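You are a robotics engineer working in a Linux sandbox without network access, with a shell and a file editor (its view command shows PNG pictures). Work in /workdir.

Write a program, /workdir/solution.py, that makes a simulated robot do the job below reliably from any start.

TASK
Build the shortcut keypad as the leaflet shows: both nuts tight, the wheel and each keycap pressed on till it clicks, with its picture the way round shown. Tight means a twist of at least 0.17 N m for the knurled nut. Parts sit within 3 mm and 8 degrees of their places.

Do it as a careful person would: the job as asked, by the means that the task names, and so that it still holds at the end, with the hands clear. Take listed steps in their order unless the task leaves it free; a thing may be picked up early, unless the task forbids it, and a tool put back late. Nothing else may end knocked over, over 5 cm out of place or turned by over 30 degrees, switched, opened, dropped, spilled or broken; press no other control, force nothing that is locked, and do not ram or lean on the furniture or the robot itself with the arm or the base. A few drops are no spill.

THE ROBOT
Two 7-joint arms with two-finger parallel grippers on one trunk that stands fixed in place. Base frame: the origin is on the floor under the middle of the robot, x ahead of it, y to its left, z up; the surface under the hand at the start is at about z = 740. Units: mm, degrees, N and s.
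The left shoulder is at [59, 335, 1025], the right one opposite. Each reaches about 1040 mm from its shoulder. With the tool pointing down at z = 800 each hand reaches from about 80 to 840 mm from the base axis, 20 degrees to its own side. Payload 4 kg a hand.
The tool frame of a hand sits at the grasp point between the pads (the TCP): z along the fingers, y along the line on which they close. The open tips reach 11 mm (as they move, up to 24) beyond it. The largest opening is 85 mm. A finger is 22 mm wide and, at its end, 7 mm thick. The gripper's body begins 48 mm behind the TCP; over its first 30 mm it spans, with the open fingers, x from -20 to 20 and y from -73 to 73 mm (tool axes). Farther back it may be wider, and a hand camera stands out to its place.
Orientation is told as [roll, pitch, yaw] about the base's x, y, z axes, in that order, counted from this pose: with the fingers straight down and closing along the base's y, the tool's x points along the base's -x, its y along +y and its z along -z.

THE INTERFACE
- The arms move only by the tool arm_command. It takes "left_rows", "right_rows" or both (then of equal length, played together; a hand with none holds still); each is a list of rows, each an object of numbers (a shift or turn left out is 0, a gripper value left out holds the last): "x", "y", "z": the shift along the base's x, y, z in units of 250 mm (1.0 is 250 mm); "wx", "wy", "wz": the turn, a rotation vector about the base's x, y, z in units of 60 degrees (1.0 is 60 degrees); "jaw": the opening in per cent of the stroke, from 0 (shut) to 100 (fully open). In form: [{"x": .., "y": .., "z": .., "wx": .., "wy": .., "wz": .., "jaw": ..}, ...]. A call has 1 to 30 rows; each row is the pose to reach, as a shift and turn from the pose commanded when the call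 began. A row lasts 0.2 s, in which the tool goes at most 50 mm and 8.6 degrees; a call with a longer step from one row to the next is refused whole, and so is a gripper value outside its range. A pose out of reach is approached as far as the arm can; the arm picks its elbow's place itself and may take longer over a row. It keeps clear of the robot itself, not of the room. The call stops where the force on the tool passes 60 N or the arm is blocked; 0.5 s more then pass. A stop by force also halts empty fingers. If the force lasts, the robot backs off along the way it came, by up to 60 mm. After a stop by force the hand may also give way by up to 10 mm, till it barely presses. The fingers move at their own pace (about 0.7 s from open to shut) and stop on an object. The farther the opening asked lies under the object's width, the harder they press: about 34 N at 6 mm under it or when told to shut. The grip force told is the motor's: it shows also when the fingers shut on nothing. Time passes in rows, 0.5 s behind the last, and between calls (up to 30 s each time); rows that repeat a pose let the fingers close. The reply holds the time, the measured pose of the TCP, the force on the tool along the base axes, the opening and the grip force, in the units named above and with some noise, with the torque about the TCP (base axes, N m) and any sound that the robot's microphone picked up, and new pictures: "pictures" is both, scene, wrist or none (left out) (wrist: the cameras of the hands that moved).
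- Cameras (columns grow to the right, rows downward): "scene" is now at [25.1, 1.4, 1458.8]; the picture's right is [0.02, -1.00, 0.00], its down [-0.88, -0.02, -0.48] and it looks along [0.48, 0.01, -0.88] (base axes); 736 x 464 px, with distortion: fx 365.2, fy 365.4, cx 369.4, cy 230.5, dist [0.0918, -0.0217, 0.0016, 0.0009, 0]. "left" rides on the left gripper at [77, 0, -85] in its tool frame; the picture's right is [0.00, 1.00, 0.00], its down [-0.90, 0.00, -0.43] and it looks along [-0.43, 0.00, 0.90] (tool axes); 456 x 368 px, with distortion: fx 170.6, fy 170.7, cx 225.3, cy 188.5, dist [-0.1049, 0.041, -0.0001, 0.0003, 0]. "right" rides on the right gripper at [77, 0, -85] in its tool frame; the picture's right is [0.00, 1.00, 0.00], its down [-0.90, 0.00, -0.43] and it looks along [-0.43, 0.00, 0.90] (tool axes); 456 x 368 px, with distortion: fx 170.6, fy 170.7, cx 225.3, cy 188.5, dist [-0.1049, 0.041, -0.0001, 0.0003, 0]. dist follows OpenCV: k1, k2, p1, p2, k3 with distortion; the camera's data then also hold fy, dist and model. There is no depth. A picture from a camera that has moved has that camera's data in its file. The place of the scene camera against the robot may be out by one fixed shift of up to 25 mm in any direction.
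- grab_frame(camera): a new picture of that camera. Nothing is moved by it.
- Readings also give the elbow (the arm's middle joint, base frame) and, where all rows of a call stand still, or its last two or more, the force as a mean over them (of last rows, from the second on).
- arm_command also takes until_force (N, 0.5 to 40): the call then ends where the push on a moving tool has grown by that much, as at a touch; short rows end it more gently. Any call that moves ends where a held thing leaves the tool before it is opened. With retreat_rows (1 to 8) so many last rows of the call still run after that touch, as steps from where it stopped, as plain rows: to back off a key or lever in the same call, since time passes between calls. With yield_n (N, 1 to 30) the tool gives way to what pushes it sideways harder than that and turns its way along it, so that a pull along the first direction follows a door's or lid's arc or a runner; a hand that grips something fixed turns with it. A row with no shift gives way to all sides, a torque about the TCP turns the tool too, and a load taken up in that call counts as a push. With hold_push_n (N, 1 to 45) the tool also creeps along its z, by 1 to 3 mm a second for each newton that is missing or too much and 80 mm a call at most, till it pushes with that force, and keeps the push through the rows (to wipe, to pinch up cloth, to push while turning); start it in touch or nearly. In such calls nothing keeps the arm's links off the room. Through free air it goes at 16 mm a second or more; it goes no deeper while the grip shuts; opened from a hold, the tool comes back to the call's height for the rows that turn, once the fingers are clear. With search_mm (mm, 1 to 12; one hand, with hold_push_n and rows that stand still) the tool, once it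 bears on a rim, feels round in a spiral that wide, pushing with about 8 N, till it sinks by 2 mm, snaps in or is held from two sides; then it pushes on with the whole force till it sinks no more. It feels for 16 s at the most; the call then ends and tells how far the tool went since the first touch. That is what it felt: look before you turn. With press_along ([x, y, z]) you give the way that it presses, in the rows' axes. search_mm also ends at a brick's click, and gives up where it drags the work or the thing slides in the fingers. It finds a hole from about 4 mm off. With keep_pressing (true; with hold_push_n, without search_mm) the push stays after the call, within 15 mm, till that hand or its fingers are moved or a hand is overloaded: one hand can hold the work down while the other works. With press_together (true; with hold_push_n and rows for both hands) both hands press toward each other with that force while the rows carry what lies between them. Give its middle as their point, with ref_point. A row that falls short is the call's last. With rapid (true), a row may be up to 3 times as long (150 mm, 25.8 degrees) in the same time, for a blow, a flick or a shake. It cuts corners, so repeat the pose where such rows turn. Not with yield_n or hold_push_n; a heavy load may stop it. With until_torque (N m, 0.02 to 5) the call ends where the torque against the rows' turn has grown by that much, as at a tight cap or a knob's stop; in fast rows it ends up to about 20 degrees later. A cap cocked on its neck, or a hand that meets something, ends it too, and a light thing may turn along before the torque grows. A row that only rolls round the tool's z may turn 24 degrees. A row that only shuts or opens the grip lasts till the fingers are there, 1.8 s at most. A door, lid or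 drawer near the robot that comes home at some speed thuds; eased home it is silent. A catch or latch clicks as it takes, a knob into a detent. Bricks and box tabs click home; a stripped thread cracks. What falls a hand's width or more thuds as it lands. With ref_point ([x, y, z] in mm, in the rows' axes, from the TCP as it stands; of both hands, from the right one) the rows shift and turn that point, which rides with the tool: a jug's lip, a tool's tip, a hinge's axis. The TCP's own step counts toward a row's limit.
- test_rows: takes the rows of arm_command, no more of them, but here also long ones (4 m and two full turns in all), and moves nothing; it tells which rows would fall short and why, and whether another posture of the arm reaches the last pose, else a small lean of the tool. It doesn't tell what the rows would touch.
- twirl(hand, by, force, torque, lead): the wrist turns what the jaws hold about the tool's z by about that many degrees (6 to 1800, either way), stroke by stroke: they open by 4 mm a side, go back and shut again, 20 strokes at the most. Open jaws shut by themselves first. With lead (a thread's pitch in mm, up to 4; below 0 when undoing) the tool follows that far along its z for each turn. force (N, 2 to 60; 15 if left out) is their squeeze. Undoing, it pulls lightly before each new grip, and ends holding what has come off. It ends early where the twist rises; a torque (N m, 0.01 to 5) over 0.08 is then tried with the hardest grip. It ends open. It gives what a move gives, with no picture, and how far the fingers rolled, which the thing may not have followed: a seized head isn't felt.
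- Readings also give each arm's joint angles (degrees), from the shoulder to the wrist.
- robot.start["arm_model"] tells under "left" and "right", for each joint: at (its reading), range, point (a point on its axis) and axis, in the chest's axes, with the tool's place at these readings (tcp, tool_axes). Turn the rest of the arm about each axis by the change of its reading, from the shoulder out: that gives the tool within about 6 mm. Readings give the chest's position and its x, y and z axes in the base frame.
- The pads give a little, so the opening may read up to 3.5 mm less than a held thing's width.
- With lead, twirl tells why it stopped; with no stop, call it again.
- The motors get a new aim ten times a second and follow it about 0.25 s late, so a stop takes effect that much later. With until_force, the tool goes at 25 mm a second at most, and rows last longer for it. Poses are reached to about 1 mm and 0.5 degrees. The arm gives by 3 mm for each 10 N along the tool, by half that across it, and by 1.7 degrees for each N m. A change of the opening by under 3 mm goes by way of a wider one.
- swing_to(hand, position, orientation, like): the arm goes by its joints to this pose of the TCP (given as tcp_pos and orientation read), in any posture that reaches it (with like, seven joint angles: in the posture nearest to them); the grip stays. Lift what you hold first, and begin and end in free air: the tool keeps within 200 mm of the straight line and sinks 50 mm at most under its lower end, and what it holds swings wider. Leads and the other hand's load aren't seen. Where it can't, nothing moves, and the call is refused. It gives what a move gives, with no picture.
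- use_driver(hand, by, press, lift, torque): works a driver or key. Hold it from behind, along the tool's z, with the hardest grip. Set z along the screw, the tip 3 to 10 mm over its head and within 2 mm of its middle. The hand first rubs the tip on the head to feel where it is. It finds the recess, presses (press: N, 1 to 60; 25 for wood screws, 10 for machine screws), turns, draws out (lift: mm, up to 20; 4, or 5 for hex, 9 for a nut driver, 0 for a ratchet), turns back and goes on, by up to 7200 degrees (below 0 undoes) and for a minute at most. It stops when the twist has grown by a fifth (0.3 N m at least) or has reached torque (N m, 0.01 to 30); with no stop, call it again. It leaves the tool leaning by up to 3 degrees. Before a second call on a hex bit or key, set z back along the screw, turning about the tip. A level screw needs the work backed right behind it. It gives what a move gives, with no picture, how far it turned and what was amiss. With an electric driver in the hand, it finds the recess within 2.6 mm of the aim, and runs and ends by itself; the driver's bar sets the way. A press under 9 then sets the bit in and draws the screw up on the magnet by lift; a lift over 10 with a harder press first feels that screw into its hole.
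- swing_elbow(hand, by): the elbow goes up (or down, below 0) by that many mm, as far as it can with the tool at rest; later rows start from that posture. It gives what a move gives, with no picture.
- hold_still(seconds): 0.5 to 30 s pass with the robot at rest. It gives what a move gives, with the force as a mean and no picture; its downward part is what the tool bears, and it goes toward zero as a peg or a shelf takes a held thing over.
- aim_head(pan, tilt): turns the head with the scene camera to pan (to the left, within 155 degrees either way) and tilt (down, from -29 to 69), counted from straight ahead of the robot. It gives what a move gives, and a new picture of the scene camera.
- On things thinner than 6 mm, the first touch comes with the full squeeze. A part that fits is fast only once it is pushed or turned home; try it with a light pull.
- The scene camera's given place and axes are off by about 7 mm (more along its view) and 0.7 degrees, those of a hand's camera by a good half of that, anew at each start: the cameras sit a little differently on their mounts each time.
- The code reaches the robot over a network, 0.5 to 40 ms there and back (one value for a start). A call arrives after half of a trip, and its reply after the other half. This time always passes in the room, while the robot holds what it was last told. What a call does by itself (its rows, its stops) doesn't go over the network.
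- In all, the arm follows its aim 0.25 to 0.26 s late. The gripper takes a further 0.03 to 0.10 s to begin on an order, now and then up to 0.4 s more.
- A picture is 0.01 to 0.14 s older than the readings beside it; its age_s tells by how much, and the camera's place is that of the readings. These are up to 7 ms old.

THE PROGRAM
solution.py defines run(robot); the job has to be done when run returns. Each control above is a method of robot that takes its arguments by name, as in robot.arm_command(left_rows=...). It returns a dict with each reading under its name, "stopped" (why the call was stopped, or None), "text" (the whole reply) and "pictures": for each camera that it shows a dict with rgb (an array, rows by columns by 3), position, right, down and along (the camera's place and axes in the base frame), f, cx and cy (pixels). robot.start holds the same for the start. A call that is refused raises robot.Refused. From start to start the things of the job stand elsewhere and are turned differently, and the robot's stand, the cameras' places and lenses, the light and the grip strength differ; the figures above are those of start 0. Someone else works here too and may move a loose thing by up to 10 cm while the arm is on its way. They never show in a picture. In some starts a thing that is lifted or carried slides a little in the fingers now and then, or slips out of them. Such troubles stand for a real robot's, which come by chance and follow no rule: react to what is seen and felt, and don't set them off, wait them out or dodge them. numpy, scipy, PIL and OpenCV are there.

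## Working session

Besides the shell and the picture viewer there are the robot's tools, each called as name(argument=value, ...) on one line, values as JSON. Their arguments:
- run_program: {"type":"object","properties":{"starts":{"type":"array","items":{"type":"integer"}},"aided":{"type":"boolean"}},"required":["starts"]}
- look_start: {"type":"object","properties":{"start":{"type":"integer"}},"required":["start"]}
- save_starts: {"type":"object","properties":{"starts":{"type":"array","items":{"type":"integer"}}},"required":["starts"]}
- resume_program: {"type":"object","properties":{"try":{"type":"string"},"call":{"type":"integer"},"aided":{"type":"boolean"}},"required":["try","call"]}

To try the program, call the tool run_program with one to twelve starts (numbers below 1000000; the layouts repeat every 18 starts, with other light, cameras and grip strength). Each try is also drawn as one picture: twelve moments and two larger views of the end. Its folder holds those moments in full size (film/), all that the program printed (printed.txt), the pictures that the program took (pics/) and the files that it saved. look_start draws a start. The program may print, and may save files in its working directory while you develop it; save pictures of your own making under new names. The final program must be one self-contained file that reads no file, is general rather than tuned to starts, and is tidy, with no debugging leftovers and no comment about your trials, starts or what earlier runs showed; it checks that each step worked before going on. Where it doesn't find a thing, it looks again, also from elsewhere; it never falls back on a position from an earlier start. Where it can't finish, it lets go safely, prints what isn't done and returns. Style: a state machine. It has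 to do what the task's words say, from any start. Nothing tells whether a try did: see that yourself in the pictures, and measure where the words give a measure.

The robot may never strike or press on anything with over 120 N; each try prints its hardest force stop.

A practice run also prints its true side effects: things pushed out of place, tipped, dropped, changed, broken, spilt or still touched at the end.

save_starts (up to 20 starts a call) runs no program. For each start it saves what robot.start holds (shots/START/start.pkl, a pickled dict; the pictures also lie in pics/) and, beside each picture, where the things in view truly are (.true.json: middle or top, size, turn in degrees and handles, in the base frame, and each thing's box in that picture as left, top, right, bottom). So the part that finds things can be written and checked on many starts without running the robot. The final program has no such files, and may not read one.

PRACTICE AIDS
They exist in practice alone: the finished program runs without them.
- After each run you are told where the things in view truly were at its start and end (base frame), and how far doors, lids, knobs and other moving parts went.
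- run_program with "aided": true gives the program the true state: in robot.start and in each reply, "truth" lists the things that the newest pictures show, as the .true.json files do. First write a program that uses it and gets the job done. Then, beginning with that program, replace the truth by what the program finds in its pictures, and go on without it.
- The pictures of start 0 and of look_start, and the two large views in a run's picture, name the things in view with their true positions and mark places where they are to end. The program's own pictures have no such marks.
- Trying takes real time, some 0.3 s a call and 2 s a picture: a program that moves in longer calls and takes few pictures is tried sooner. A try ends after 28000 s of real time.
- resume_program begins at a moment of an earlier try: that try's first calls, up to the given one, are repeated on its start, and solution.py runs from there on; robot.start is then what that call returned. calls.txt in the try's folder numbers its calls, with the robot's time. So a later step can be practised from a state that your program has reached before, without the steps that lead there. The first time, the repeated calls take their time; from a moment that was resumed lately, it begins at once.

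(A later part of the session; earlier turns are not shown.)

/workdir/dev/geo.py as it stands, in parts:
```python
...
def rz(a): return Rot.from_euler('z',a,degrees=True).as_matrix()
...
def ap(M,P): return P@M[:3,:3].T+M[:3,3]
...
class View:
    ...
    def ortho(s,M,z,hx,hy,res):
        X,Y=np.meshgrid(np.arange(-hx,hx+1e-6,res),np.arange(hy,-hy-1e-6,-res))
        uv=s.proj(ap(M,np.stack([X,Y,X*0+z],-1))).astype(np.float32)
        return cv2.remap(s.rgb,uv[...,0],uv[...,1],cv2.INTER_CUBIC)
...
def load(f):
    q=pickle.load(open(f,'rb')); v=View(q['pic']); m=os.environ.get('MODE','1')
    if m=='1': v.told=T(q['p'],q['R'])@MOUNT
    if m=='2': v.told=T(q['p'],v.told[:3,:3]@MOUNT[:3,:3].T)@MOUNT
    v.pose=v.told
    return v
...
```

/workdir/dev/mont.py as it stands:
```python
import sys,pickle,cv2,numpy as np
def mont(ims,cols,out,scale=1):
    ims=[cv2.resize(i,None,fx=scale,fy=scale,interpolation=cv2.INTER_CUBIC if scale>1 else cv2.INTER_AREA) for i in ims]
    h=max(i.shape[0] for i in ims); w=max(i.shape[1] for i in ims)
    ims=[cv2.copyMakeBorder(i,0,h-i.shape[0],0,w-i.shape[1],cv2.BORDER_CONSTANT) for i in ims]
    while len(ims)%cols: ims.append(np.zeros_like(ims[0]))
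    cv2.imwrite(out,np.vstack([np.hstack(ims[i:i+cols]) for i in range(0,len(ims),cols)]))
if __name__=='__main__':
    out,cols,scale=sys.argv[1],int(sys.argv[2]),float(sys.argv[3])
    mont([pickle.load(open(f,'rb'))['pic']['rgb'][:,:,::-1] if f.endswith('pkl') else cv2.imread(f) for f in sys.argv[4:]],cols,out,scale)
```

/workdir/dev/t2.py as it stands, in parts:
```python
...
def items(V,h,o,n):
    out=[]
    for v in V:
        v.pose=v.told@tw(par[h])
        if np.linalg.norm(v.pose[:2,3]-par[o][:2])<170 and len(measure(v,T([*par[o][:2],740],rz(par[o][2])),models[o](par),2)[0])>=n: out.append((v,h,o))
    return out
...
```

```bash
cd /workdir && d=$(ls -d runs/* | tail -1) && echo $d && head -c -2800 $d/printed.txt | tail -n +12
```

```text
runs/010_start0
roll t 252.8 [415.6 -75.4 795.3] [-0.1, 0.0, 5.8] F [-0.3, 0.5, 0.2] M [0.02, -0.05, 0.03] w 22.9 8.8  []
[('keypad c', [497.0, -83.0, 761.0], -5.0, 0, [740.0, 782.0]), ('knurled ', [415.0, -76.0, 777.0], -115.0, 0, [769.0, 785.0])]
back t 257.6 [415.  -76.3 795.6] [0.0, -0.2, -154.1] F [0.3, -0.2, 0.7] M [-0.02, 0.03, -0.03] w 32.5 0.1  []
   fine err 1 [ 0.07 -0.11 -0.6 ]
grip t 260.1 [416.2 -75.5 794.5] [-0.1, -0.2, -154.3] F [-0.5, 1.5, 0.3] M [-0.02, -0.03, 0.02] w 22.5 34.2  []
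step t 260.9 [416.2 -75.6 794.5] [-0.1, -0.2, -160.1] F [0.3, -0.5, 0.4] M [0.01, -0.02, 0.0] w 22.5 33.5  []
       [('keypad c', [497.0, -83.0, 761.0], -5.0), ('knurled ', [415.0, -76.0, 777.0], -121.0)]
step t 261.6 [416.2 -75.8 794.4] [-0.1, -0.2, -166.0] F [1.0, -1.0, 0.3] M [0.03, -0.02, 0.0] w 22.5 34.0  []
       [('keypad c', [497.0, -83.0, 761.0], -5.0), ('knurled ', [415.0, -76.0, 777.0], -127.0)]
step t 262.3 [416.4 -75.1 794.4] [-0.1, -0.1, -172.1] F [0.5, -1.2, 0.4] M [-0.03, -0.04, 0.04] w 22.5 33.3  []
       [('keypad c', [497.0, -83.0, 761.0], -5.0), ('knurled ', [415.0, -75.0, 777.0], -133.0)]
step t 263.1 [416.4 -75.3 794.4] [-0.1, -0.1, -178.3] F [0.4, 3.3, 0.7] M [-0.02, -0.03, 0.02] w 22.5 33.1  []
       [('keypad c', [497.0, -83.0, 761.0], -5.0), ('knurled ', [415.0, -75.0, 777.0], -139.0)]
step t 263.8 [416.1 -75.7 794.2] [-0.1, -0.1, 176.0] F [0.2, 0.6, -0.6] M [0.01, 0.06, 0.01] w 22.5 34.0  []
       [('keypad c', [497.0, -83.0, 761.0], -5.0), ('knurled ', [415.0, -76.0, 777.0], -145.0)]
step t 264.5 [416.1 -75.9 794.2] [-0.1, -0.1, 169.9] F [-2.5, 0.5, 0.1] M [0.0, -0.02, 0.03] w 22.5 34.0  []
       [('keypad c', [497.0, -83.0, 761.0], -5.0), ('knurled ', [415.0, -76.0, 777.0], -151.0)]
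step t 265.2 [416.1 -76.  794.2] [-0.1, -0.1,
```

```bash
cd /workdir/dev && cat > shots.py <<'EOF'
import pickle,json,glob
def truth(s):
    T={}
    for k in range(s%18,60,18):
      for f in glob.glob(f'/workdir/shots/{k}/pics/*.true.json'):
        for t in json.load(open(f))['things']: T[(t['name'],tuple(t['centre']))]=t
    return list(T.values())
def start(s): return pickle.load(open(f'/workdir/shots/{s}/start.pkl','rb'))
def short(n): return {'keypad case':'case','flat battery':'battery','switch board':'board','key plate':'plate','knurled nut':'nut','keypad wheel':'wheel','keypad leaflet':'leaflet'}.get(n,n.split()[0])
EOF
cat > t4.py <<'EOF'
from geo import *
from shots import *
from mont import mont
np.set_printoptions(precision=2,suppress=True,linewidth=200)
ims=[];F={}
oth={}
for s in range(28):
    st=start(s); v=View(st['pictures']['scene']); tr=truth(s)
    lf=[t for t in tr if 'leaflet' in t['name'] and 'keypad' in t['name']]
    for t in tr:
        n=short(t['name'])
        if 'keycap' not in t['name'] and n not in 'case battery board plate nut wheel leaflet': oth[t['name']]=(s,t['centre'],t['size'],t['foot_top_z']); continue
        if n=='leaflet': continue
        o=v.ortho(T(t['centre']),0,50,50,2).clip(0); bg=np.median(o.reshape(-1,3),0)
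        if n in 'case board plate': continue
        L=np.log(o+8)-np.log(bg+8); d=cv2.GaussianBlur(np.linalg.norm(L,axis=2),(0,0),3); d=d[15:36,15:36]; i,j=np.unravel_index(d.argmax(),d.shape)
        m=cv2.GaussianBlur(L,(0,0),2.5)[i+15,j+15]; F.setdefault(n,[]).append([m.mean(),m[0]-m[1],(m[0]+m[1])/2-m[2],d.max()])
    if lf and s<18:
        t=lf[0]; M=T([*t['centre'][:2],740],rz(t['yaw']))@T([0,-96,0],Rot.from_euler('x',63,degrees=True).as_matrix())@T([0,148,0])
        ims.append(v.ortho(M,0,230,165,1.2).clip(0,255).astype(np.uint8)[:,:,::-1])
        Mi=np.linalg.inv(T([*t['centre'][:2],740],rz(t['yaw']))@T([0,-96,0]))
        near=sorted([(round(-ap(Mi,np.array(q['centre']))[1]),round(ap(Mi,np.array(q['centre']))[0]),short(q['name'])) for q in tr if q is not t and short(q['name']) not in('lid','pastels','putty')])[:2]
    else: near=None
    if s<18:
        P=[q for q in tr if short(q['name']) not in('lid','pastels','putty','leaflet','biscuit')]
        c=np.array([q['centre'][:2] for q in P]); dl=np.linalg.norm(c-[59,335],axis=1); dr=np.linalg.norm(c-[59,-335],axis=1)
        print(s,c.min(0),c.max(0),'min/max reach',np.minimum(dl,dr).min().round(),np.minimum(dl,dr).max().round(),near)
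print(oth)
for n,f in F.items(): print(n,np.mean(f,0),np.std(f,0),np.min(f,0)[3].round(2))
mont(ims,5,'../tmp/a.png')
EOF
python3 t4.py
```

```text
0 [ 351. -298.] [669. 203.] min/max reach 318.0 678.0 [(72, -231, 'plate'), (93, -33, 'blue')]
1 [ 320. -457.] [649. 295.] min/max reach 316.0 625.0 [(30, 222, 'purple'), (32, 518, 'black')]
2 [ 286. -254.] [588. 340.] min/max reach 267.0 606.0 [(37, 200, 'red'), (48, 107, 'purple')]
3 [ 265. -305.] [577. 277.] min/max reach 233.0 573.0 [(52, -301, 'plate'), (60, -114, 'purple')]
4 [ 263. -411.] [581. 283.] min/max reach 211.0 582.0 [(84, 161, 'white'), (102, -115, 'orange')]
5 [ 340. -402.] [687. 254.] min/max reach 329.0 688.0 [(48, 78, 'yellow'), (90, 424, 'green')]
6 [ 283. -215.] [632. 311.] min/max reach 325.0 585.0 None
7 [ 369. -367.] [677. 315.] min/max reach 350.0 682.0 None
8 [ 351. -204.] [636. 410.] min/max reach 301.0 615.0 [(63, 96, 'purple'), (65, -243, 'plate')]
9 [ 271. -270.] [708. 312.] min/max reach 270.0 650.0 [(-106, -268, 'nut'), (32, 236, 'white')]
10 [ 336. -408.] [653. 241.] min/max reach 351.0 655.0 None
11 [ 329. -247.] [710. 310.] min/max reach 311.0 684.0 None
12 [ 344. -388.] [680. 261.] min/max reach 304.0 625.0 [(59, 302, 'black'), (100, -222, 'plate')]
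13 [ 280. -350.] [652. 281.] min/max reach 258.0 626.0 [(4, 259, 'wheel'), (44, 47, 'nut')]
14 [ 290. -322.] [650. 331.] min/max reach 309.0 644.0 [(37, -144, 'nut'), (94, -181, 'purple')]
15 [ 283. -290.] [562. 304.] min/max reach 274.0 557.0 [(37, 217, 'white'), (100, -141, 'plate')]
16 [ 255. -277.] [567. 323.] min/max reach 234.0 542.0 [(79, -210, 'plate'), (86, 250, 'orange')]
17 [ 377. -303.] [707. 281.] min/max reach 349.0 703.0 [(58, 59, 'black'), (87, 271, 'white')]
{'lid': (21, [650.0, 620.0, 908.0], [202.0, 202.0, 34.0], [891.0, 925.0]), 'pastels': (23, [598.0, -600.0, 750.0], [80.0, 36.0, 20.0], [740.0, 760.0]), 'putty eraser': (25, [498.0, -510.0, 749.0], [40.0, 32.0, 18.0], [740.0, 758.0])}
battery [0.56 0.01 0.01 0.95] [0.03 0.01 0.01 0.04] 0.87
nut [0.2  0.03 0.06 0.72] [0.28 0.07 0.11 0.23] 0.42
red [-0.47  0.68  0.48  1.12] [0.24 0.18 0.12 0.22] 0.47
green [-0.47 -0.36  0.15  0.95] [0.23 0.17 0.11 0.22] 0.49
yellow [-0.18  0.18  1.04  1.03] [0.15 0.1  0.18 0.13] 0.65
blue [-0.31 -0.22 -0.48  0.85] [0.21 0.05 0.08 0.17] 0.44
white [0.18 0.03 0.08 0.74] [0.15 0.02 0.03 0.15] 0.35
black [-0.75  0.05  0.09  1.25] [0.23 0.04 0.07 0.29] 0.6
orange [-0.39  0.51  0.79  1.  ] [0.17 0.06 0.14 0.2 ] 0.38
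purple [-0.21  0.24 -0.24  0.87] [0.28 0.07 0.06 0.16] 0.42
wheel [-0.67  0.2   0.7   1.37] [0.29 0.02 0.11 0.3 ] 0.65
```

View /workdir/tmp/a.png

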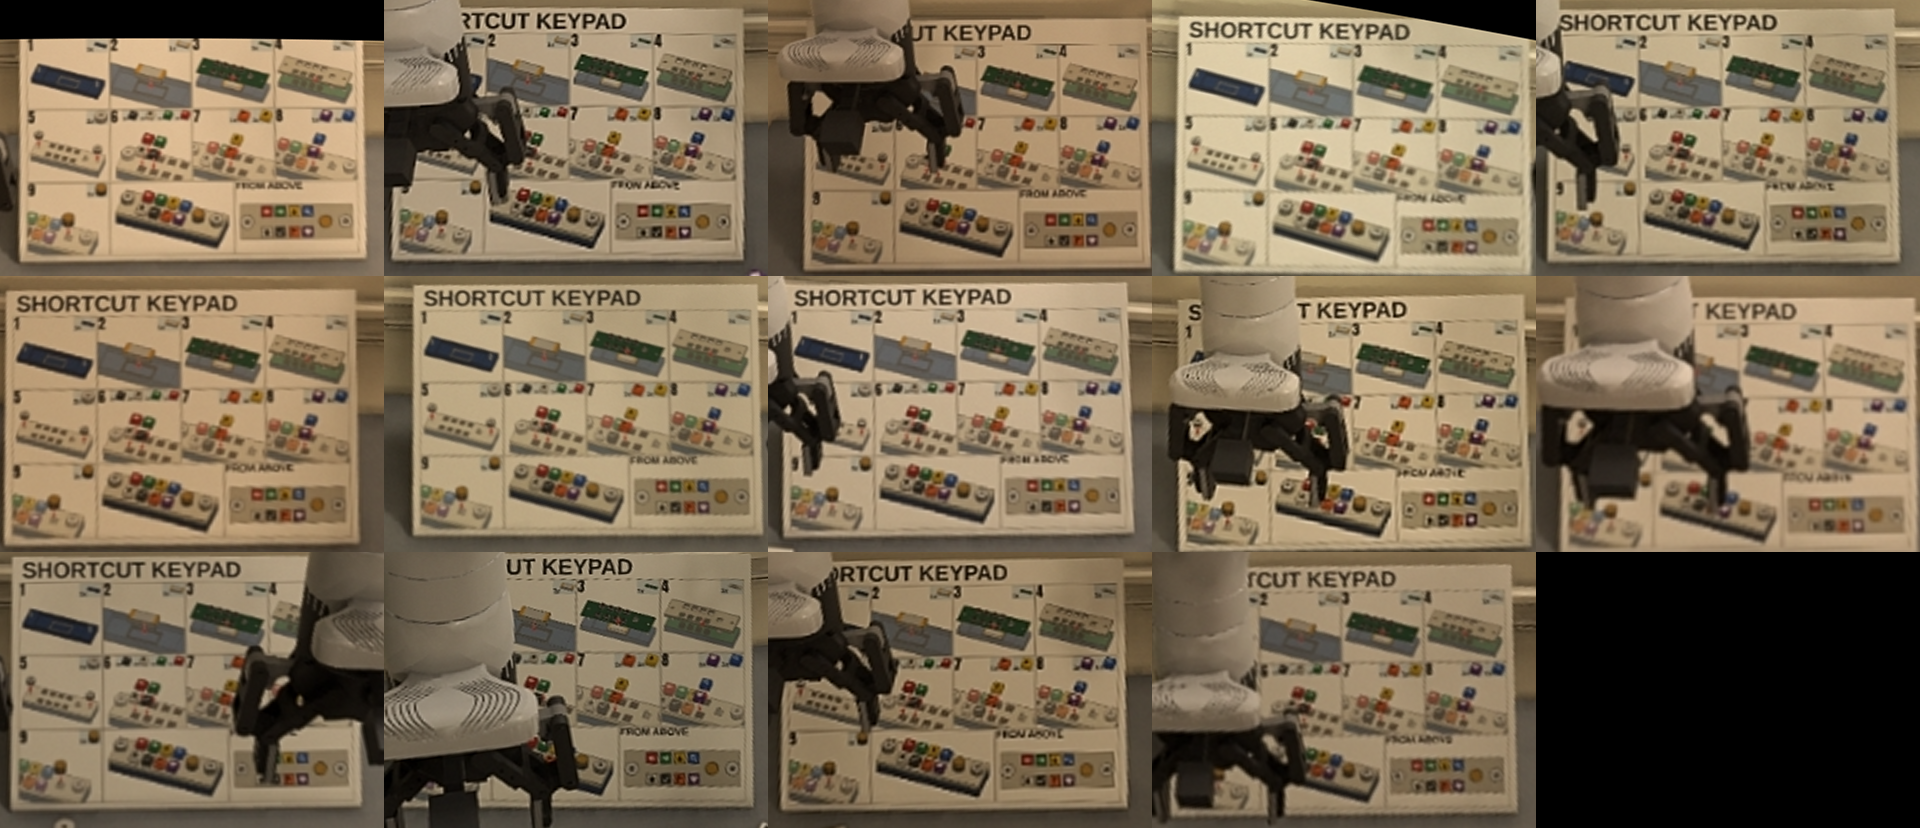

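```bash
cd /workdir; ls; ls dev runs; for f in base geo edge icon; do echo "=== $f"; cat dev/$f.py; done
```

```text
dev
pics
runs
shots
solution.py
start0
tmp
dev:
base.py
edge.py
exp_head.py
geo.py
icon.py
mont.py
par.pkl
par2.pkl
shots.py
t.py
t2.py
t3.py
t4.py

runs:
002_start1
004_start0
005_start0
006_start0
007_start0
008_start0
009_start0
010_start0
=== base
import numpy as np, pickle, cv2
from scipy.spatial.transform import Rotation as Rot
R0=np.diag([-1.,1.,-1.])
def rz(a): return Rot.from_euler('z',a,degrees=True).as_matrix()
def ry(a): return Rot.from_euler('y',a,degrees=True).as_matrix()
def down(yaw=0,pitch=0): return rz(yaw)@ry(pitch)@R0
class Arm:
    def __init__(s,robot,side):
        s.r=robot; s.side=side; s.take(robot.start); s.sync()
    def take(s,rep):
        s.last=rep
        if s.side+'_tcp_pos' in rep:
            s.p=np.array(rep[s.side+'_tcp_pos'],float)
            s.R=Rot.from_euler('xyz',rep[s.side+'_orientation'],degrees=True).as_matrix()@R0
    def sync(s): s.cp=s.p.copy(); s.cR=s.R.copy()
    def go(s,p,R=None,jaw=None,step=40,hold=0,verbose=False,**kw):
        p=np.array(p,float); R=s.cR if R is None else R
        d=p-s.cp; w=Rot.from_matrix(R@s.cR.T).as_rotvec(degrees=True)
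        n=int(max(1,np.ceil(np.linalg.norm(d)/step),np.ceil(np.linalg.norm(w)/8.4)))
        rows=[]
        for i in list(range(1,n+1))+[n]*hold:
            f=i/n
            row=dict(zip(['x','y','z','wx','wy','wz'],map(float,np.r_[d*f/250,w*f/60])))
            if jaw is not None: row['jaw']=jaw/85*100
            rows.append(row)
        rep=s.r.arm_command(**{s.side+'_rows':rows},**kw)
        s.take(rep); s.cp=p; s.cR=R
        if rep['stopped'] or 'hold_push_n' in kw: s.sync()
        if verbose or rep['stopped']: print('>>',p,kw,'\n',rep['text'])
        return rep
    def shot(s,name):
        rep=s.r.grab_frame(camera=s.side)
        pickle.dump(dict(pic=rep['pictures'][s.side],p=s.p,R=s.R,truth=rep.get('truth')),open(name+'.pkl','wb'))
        return rep
np.set_printoptions(precision=2,suppress=True)
def brief(A,tag):
    r=A.last; s=A.side
    extra=[l for l in r['text'].split('\n') if not l.startswith(('left_','right_','chest','head','time_s','left joints','right joints','stopped in'))]
    print(tag,'t',r['time_s'],A.p,r[s+'_orientation'],'F',r[s+'_force'],'M',r[s+'_ft_torque'],'w',r[s+'_grip_width'],r[s+'_grasp_force'],(r['stopped'] or '')[:150],extra)
def mv(A,p,yaw,tag=None,**kw):
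    y0=getattr(A,'yaw',0); n=int(abs(yaw-y0)//150)+1; p0=A.cp.copy()
    import io,contextlib
    with contextlib.redirect_stdout(io.StringIO()):
        for i in range(1,n+1): A.go(p0+(np.array(p,float)-p0)*i/n,down(y0+(yaw-y0)*i/n),**kw)
    A.yaw=yaw
    if tag: brief(A,tag)
def still(A,tag=None,**kw): mv(A,A.cp,A.yaw,tag,**kw)
def fine(A,p,yaw,tag=None,**kw):
    mv(A,p,yaw,**kw)
    for i in range(8):
        e=p-A.p
        if np.hypot(*e[:2])<.4 and abs(e[2])<.7: break
        mv(A,A.cp+e*.8,yaw)
    print('   fine err',i,A.p-p)
    if tag: brief(A,tag)
def at(c,x,y,z): return np.r_[c[:2]+(rz(c[2])@[x,y,0])[:2],740+z]
=== geo
import numpy as np,cv2,pickle
from scipy.spatial.transform import Rotation as Rot
def rz(a): return Rot.from_euler('z',a,degrees=True).as_matrix()
def T(p=(0,0,0),R=np.eye(3)):
    M=np.eye(4); M[:3,:3]=R; M[:3,3]=p; return M
def ap(M,P): return P@M[:3,:3].T+M[:3,3]
def tw(v): return T(v[:3],Rot.from_rotvec(v[3:6],degrees=True).as_matrix())
class View:
    def __init__(s,pic):
        s.rgb=pic['rgb'].astype(np.float32); s.pic=pic
        u,_,v=np.linalg.svd(np.c_[pic['right'],pic['down'],pic['along']])
        s.told=T(pic['position'],u@v); s.pose=s.told
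    def proj(s,P,pose=None):
        c=s.pic; Q=ap(np.linalg.inv(s.pose if pose is None else pose),P)
        z=np.maximum(Q[...,2],1e-3);x=Q[...,0]/z;y=Q[...,1]/z
        k1,k2,p1,p2,k3=c['dist']; r=np.minimum(x*x+y*y,9); g=1+r*(k1+r*(k2+r*k3))
        return np.stack([c['f']*(x*g+2*p1*x*y+p2*(r+2*x*x))+c['cx']-.5,c['fy']*(y*g+p1*(r+2*y*y)+2*p2*x*y)+c['cy']-.5],-1)
    def ortho(s,M,z,hx,hy,res):
        X,Y=np.meshgrid(np.arange(-hx,hx+1e-6,res),np.arange(hy,-hy-1e-6,-res))
        uv=s.proj(ap(M,np.stack([X,Y,X*0+z],-1))).astype(np.float32)
        return cv2.remap(s.rgb,uv[...,0],uv[...,1],cv2.INTER_CUBIC)
import os
MOUNT=T([77,0,-85],Rot.from_euler('xyz',[-25.45,0,90],degrees=True).as_matrix())
def load(f):
    q=pickle.load(open(f,'rb')); v=View(q['pic']); m=os.environ.get('MODE','1')
    if m=='1': v.told=T(q['p'],q['R'])@MOUNT
    if m=='2': v.told=T(q['p'],v.told[:3,:3]@MOUNT[:3,:3].T)@MOUNT
    v.pose=v.told
    return v
def grid(im,hx,hy,res,step=10):
    im=np.clip(im[:,:,::-1],0,255).astype(np.uint8).copy()
    for x in range(-int(hx//step)*step,int(hx)+1,step):
        u=int(round((x+hx)/res)); cv2.line(im,(u,0),(u,8),(0,255,255)); cv2.putText(im,str(x),(u-10,20),0,.35,(0,255,255))
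        for y in range(-int(hy//step)*step,int(hy)+1,step):
            v=int(round((hy-y)/res)); cv2.circle(im,(u,v),1,(0,0,255),-1)
    return im
=== edge
from geo import *
from scipy.optimize import least_squares
from scipy.spatial import cKDTree
def rect(cx,cy,lx,ly,z,nx,ny):
    a=(np.arange(nx)+.5)/nx-.5; b=(np.arange(ny)+.5)/ny-.5
    P=[];D=[]
    for s in (-1,1):
        P+= [[cx+t*(lx-2),cy+s*ly/2,z] for t in a]+[[cx+s*lx/2,cy+t*(ly-2),z] for t in b]
        D+= [[1,0,0]]*nx+[[0,1,0]]*ny
    return np.array(P,float),np.array(D,float)
def circ(cx,cy,d,z,n):
    a=np.arange(n)*2*np.pi/n
    return np.c_[cx+d/2*np.cos(a),cy+d/2*np.sin(a),a*0+z],np.c_[-np.sin(a),np.cos(a),a*0]
def join(rims): return np.vstack([r[0] for r in rims]),np.vstack([r[1] for r in rims]),np.concatenate([[i]*len(r[0]) for i,r in enumerate(rims)])
def box(cx,cy,lx,ly,z0,z1): return [[cx-lx/2,cy-ly/2,z0],[cx+lx/2,cy+ly/2,z1]]
def hidden(P,eye,boxes):
    B=np.array(boxes,float); d=eye-P; d[np.abs(d)<1e-9]=1e-9
    a=(B[None,:,0]+.02-P[:,None])/d[:,None]; b=(B[None,:,1]-.02-P[:,None])/d[:,None]
    lo=np.minimum(a,b).max(-1); hi=np.maximum(a,b).min(-1)
    return ((hi>np.maximum(lo,0))&(lo<1)).any(1)
MOUNT=T([77,0,-85],Rot.from_euler('xyz',[-25.45,0,90],degrees=True).as_matrix())
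FING=[box(0,s*50,30,22,-40,15) for s in(-1,1)]+[box(0,s*55,46,50,-70,-20) for s in(-1,1)]+[box(0,0,50,150,-80,-45)]
def measure(v,M,model,reach):
    (P,D,ids),boxes=model
    W=ap(M,P); uv=v.proj(W); t=v.proj(ap(M,P+.1*D))-uv; t/=np.linalg.norm(t,axis=1)[:,None]+1e-12; n=np.c_[-t[:,1],t[:,0]]
    eye=v.pose[:3,3]; h,w=v.rgb.shape[:2]
    tool=np.linalg.inv(v.told@np.linalg.inv(MOUNT))
    ok=(uv>6).all(1)&(uv[:,0]<w-7)&(uv[:,1]<h-7)&~hidden(P,ap(np.linalg.inv(M),eye),boxes)&~hidden(ap(tool,W),ap(tool,eye),FING)
    i=np.flatnonzero(ok)
    if len(i)==0: return i,uv[i],n[i],np.zeros(0)
    uv,t,n=uv[i],t[i],n[i]
    pr=cKDTree(uv).query_pairs(3.0,output_type='ndarray'); amb=np.zeros(len(i),bool)
    pr=pr[(ids[i][pr[:,0]]!=ids[i][pr[:,1]])&(np.abs((t[pr[:,0]]*t[pr[:,1]]).sum(1))>.8)]; amb[pr.ravel()]=True
    s=np.arange(-reach-1,reach+1.01,.25)
    prof=0
    for o in(-.8,0,.8):
        q=(uv[:,None]+s[None,:,None]*n[:,None]+o*t[:,None]).astype(np.float32)
        prof=prof+cv2.remap(v.rgb,q[...,0],q[...,1],cv2.INTER_CUBIC)/3
    from scipy.ndimage import gaussian_filter1d as gf
    g=np.linalg.norm(gf(prof,2.4,axis=1,order=1,mode='nearest'),axis=2)*4
    pk=(g[:,1:-1]>=g[:,:-2])&(g[:,1:-1]>g[:,2:])&(np.abs(s[1:-1])<=reach)
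    sc=pk*g[:,1:-1]*np.exp(-.5*(s[1:-1]/reach)**2); k=sc.argmax(1)+1; r=np.arange(len(i))
    a,b,c=g[r,k-1],g[r,k],g[r,k+1]; off=s[k]+.25*np.clip(.5*(a-c)/np.minimum(a-2*b+c,-1e-6),-1,1)
    wt=(sc.max(1)>0)*b/(b+6)*np.where(amb,.3,1)
    return i,uv+off[:,None]*n,n,wt
def bundle(items,models,par,free,reaches,verbose=True):
    # items: (view,hand,obj)
    keys=list(free)
    def setp(x):
        k=0
        for n in keys:
            m=np.size(par[n]); par[n]=x[k:k+m].copy() if np.ndim(par[n]) else x[k]; k+=m
        for v,h,o in items:
            v.pose=v.told@tw(par[h])
            if not hasattr(v,'p0'): v.p0=dict(v.pic)
            q=par.get(h+'K',np.zeros(4)); v.pic=dict(v.p0,f=v.p0['f']+q[0],fy=v.p0['fy']+q[0],cx=v.p0['cx']+q[1],cy=v.p0['cy']+q[2],dist=v.p0['dist']+np.array([q[3]*.01,0,0,0,0]))
    pose=lambda o:T([par[o][0],par[o][1],740+par.get(o+'z',0)],rz(par[o][2]))
    x=np.concatenate([np.ravel(par[n]) for n in keys]).astype(float); x0=x.copy()
    for reach in reaches:
        setp(x); ms=[measure(v,pose(o),models[o](par),reach) for v,h,o in items]
        def res(x,sep=False):
            setp(x); P={o:ap(pose(o),models[o](par)[0][0]) for o in set(i[2] for i in items)}
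            r=[((v.proj(P[o][m[0]])-m[1])*m[2]).sum(1)*m[3] for (v,h,o),m in zip(items,ms)]
            return r if sep else np.concatenate(r+[(x-x0)*.003])
        x=least_squares(res,x,loss='cauchy',f_scale=max(.2,reach/8),max_nfev=8,diff_step=None).x
    r=res(x,True)
    if verbose:
        print('mad',np.round([np.median(np.abs(a)) for a in r],2),[len(a) for a in r])
        print({n:np.round(par[n],2).tolist() for n in keys})
    return pose
def draw(v,M,model,sc=4):
    i,q,n,w=measure(v,M,model,1.5); uv=v.proj(ap(M,model[0][0][i]))
    im=cv2.resize(v.rgb[:,:,::-1].astype(np.uint8),None,fx=sc,fy=sc,interpolation=cv2.INTER_CUBIC)
    for p in uv: cv2.circle(im,tuple(int(round(a)) for a in (p+.5)*sc-.5),1,(0,0,255),-1)
    lo=np.maximum((uv.min(0)-12)*sc,0).astype(int); hi=((uv.max(0)+12)*sc).astype(int)
    return im[lo[1]:hi[1],lo[0]:hi[0]]
=== icon
from geo import *
from scipy.optimize import least_squares
from scipy.ndimage import gaussian_filter, map_coordinates
G=np.arange(-9,9.01,.2); GX,GY=np.meshgrid(G,G,indexing='ij'); Q=np.stack([GX,GY],-1)
def poly(*pts):
    p=np.array(pts,float); e=np.roll(p,-1,0)-p; n=np.c_[e[:,1],-e[:,0]]/np.linalg.norm(e,axis=1)[:,None]
    n*=np.sign(((p-p.mean(0))*n).sum(1))[:,None]
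    return ((Q[:,:,None]-p)*n).sum(-1).max(-1)
def disc(x,y,r): return np.hypot(GX-x,GY-y)-r
def bar(x0,y0,x1,y1,w):
    a,b=np.array([x0,y0]),np.array([x1,y1]); n=np.array([y0-y1,x1-x0]);n=n/np.linalg.norm(n)*w/2
    return poly(a+n,b+n,b-n,a-n)
IC=dict(
 red=(lambda a,b,c,d,e:[bar(a,0,-c-1,0,b),poly((-c,d),(-e,0),(-c,-d))],[5.2,3.5,.5,5,6]),
 green=(lambda a,b,c,d,e:[bar(-a,0,c+1,0,b),poly((c,d),(e,0),(c,-d))],[5.2,3.5,.5,5,6]),
 yellow=(lambda a,b,c,d:[disc(0,a,b),poly((-c,-.4),(c,-.4),(0,d))],[-1.8,3.5,3.1,5.8]),
 blue=(lambda a,b,c,d,e,f,g:[np.abs(disc(a,b,c))-d/2,bar(a+c*.7,b-c*.7,e,f,g)],[-1.6,1.7,3.6,1.5,5.5,-5.5,1.7]),
 white=(lambda a,b,c,d,e:[bar(0,a,0,1,b),poly((-c,d),(c,d),(0,e))],[-5.2,7.4,5.6,.3,5.6]),
 black=(lambda a,b,c,d,e,f,g,h,w:[bar(a,b,c,d,w),bar(e,f,g,h,w)],[-5.3,0,-1.2,-4.3,-1.8,-4.3,5.2,4.7,1.8]),
 orange=(lambda a,b,c,w,d,e,f:[bar(a,b,a,c,w),poly((a,c),(d,e),(a,f))],[-3.7,-5.7,5.7,1.4,4.9,2.5,-.8]),
 purple=(lambda a,b,r,c,e:[disc(a,b,r),disc(-a,b,r),poly((-c,.6),(c,.6),(0,e)),disc(0,0,2)],[2.7,2.2,3.2,5.5,-6]))
def tmpl(n,p,blur): return gaussian_filter(np.clip(.5-np.min(IC[n][0](*p),0)/.2,0,1),blur/.2)
S=np.arange(-6.6,6.61,.4); SP=np.stack(np.meshgrid(S,S,indexing='ij'),-1).reshape(-1,2)
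def resid(v,M,t,h=12):
    uv=v.proj(ap(M,np.c_[SP,np.full(len(SP),h)]))
    if not hasattr(v,'sp'):
        from scipy.ndimage import spline_filter
        v.sp=spline_filter(v.rgb.mean(2))
    g=map_coordinates(v.sp,uv.T[::-1],order=3,prefilter=False)
    m=t[12:-12:2,12:-12:2].ravel()
    A=np.c_[np.ones(len(m)),SP,m,m[:,None]*SP]; c=np.linalg.lstsq(A,g,rcond=None)[0]
    return (g-A@c)/g.std()
```

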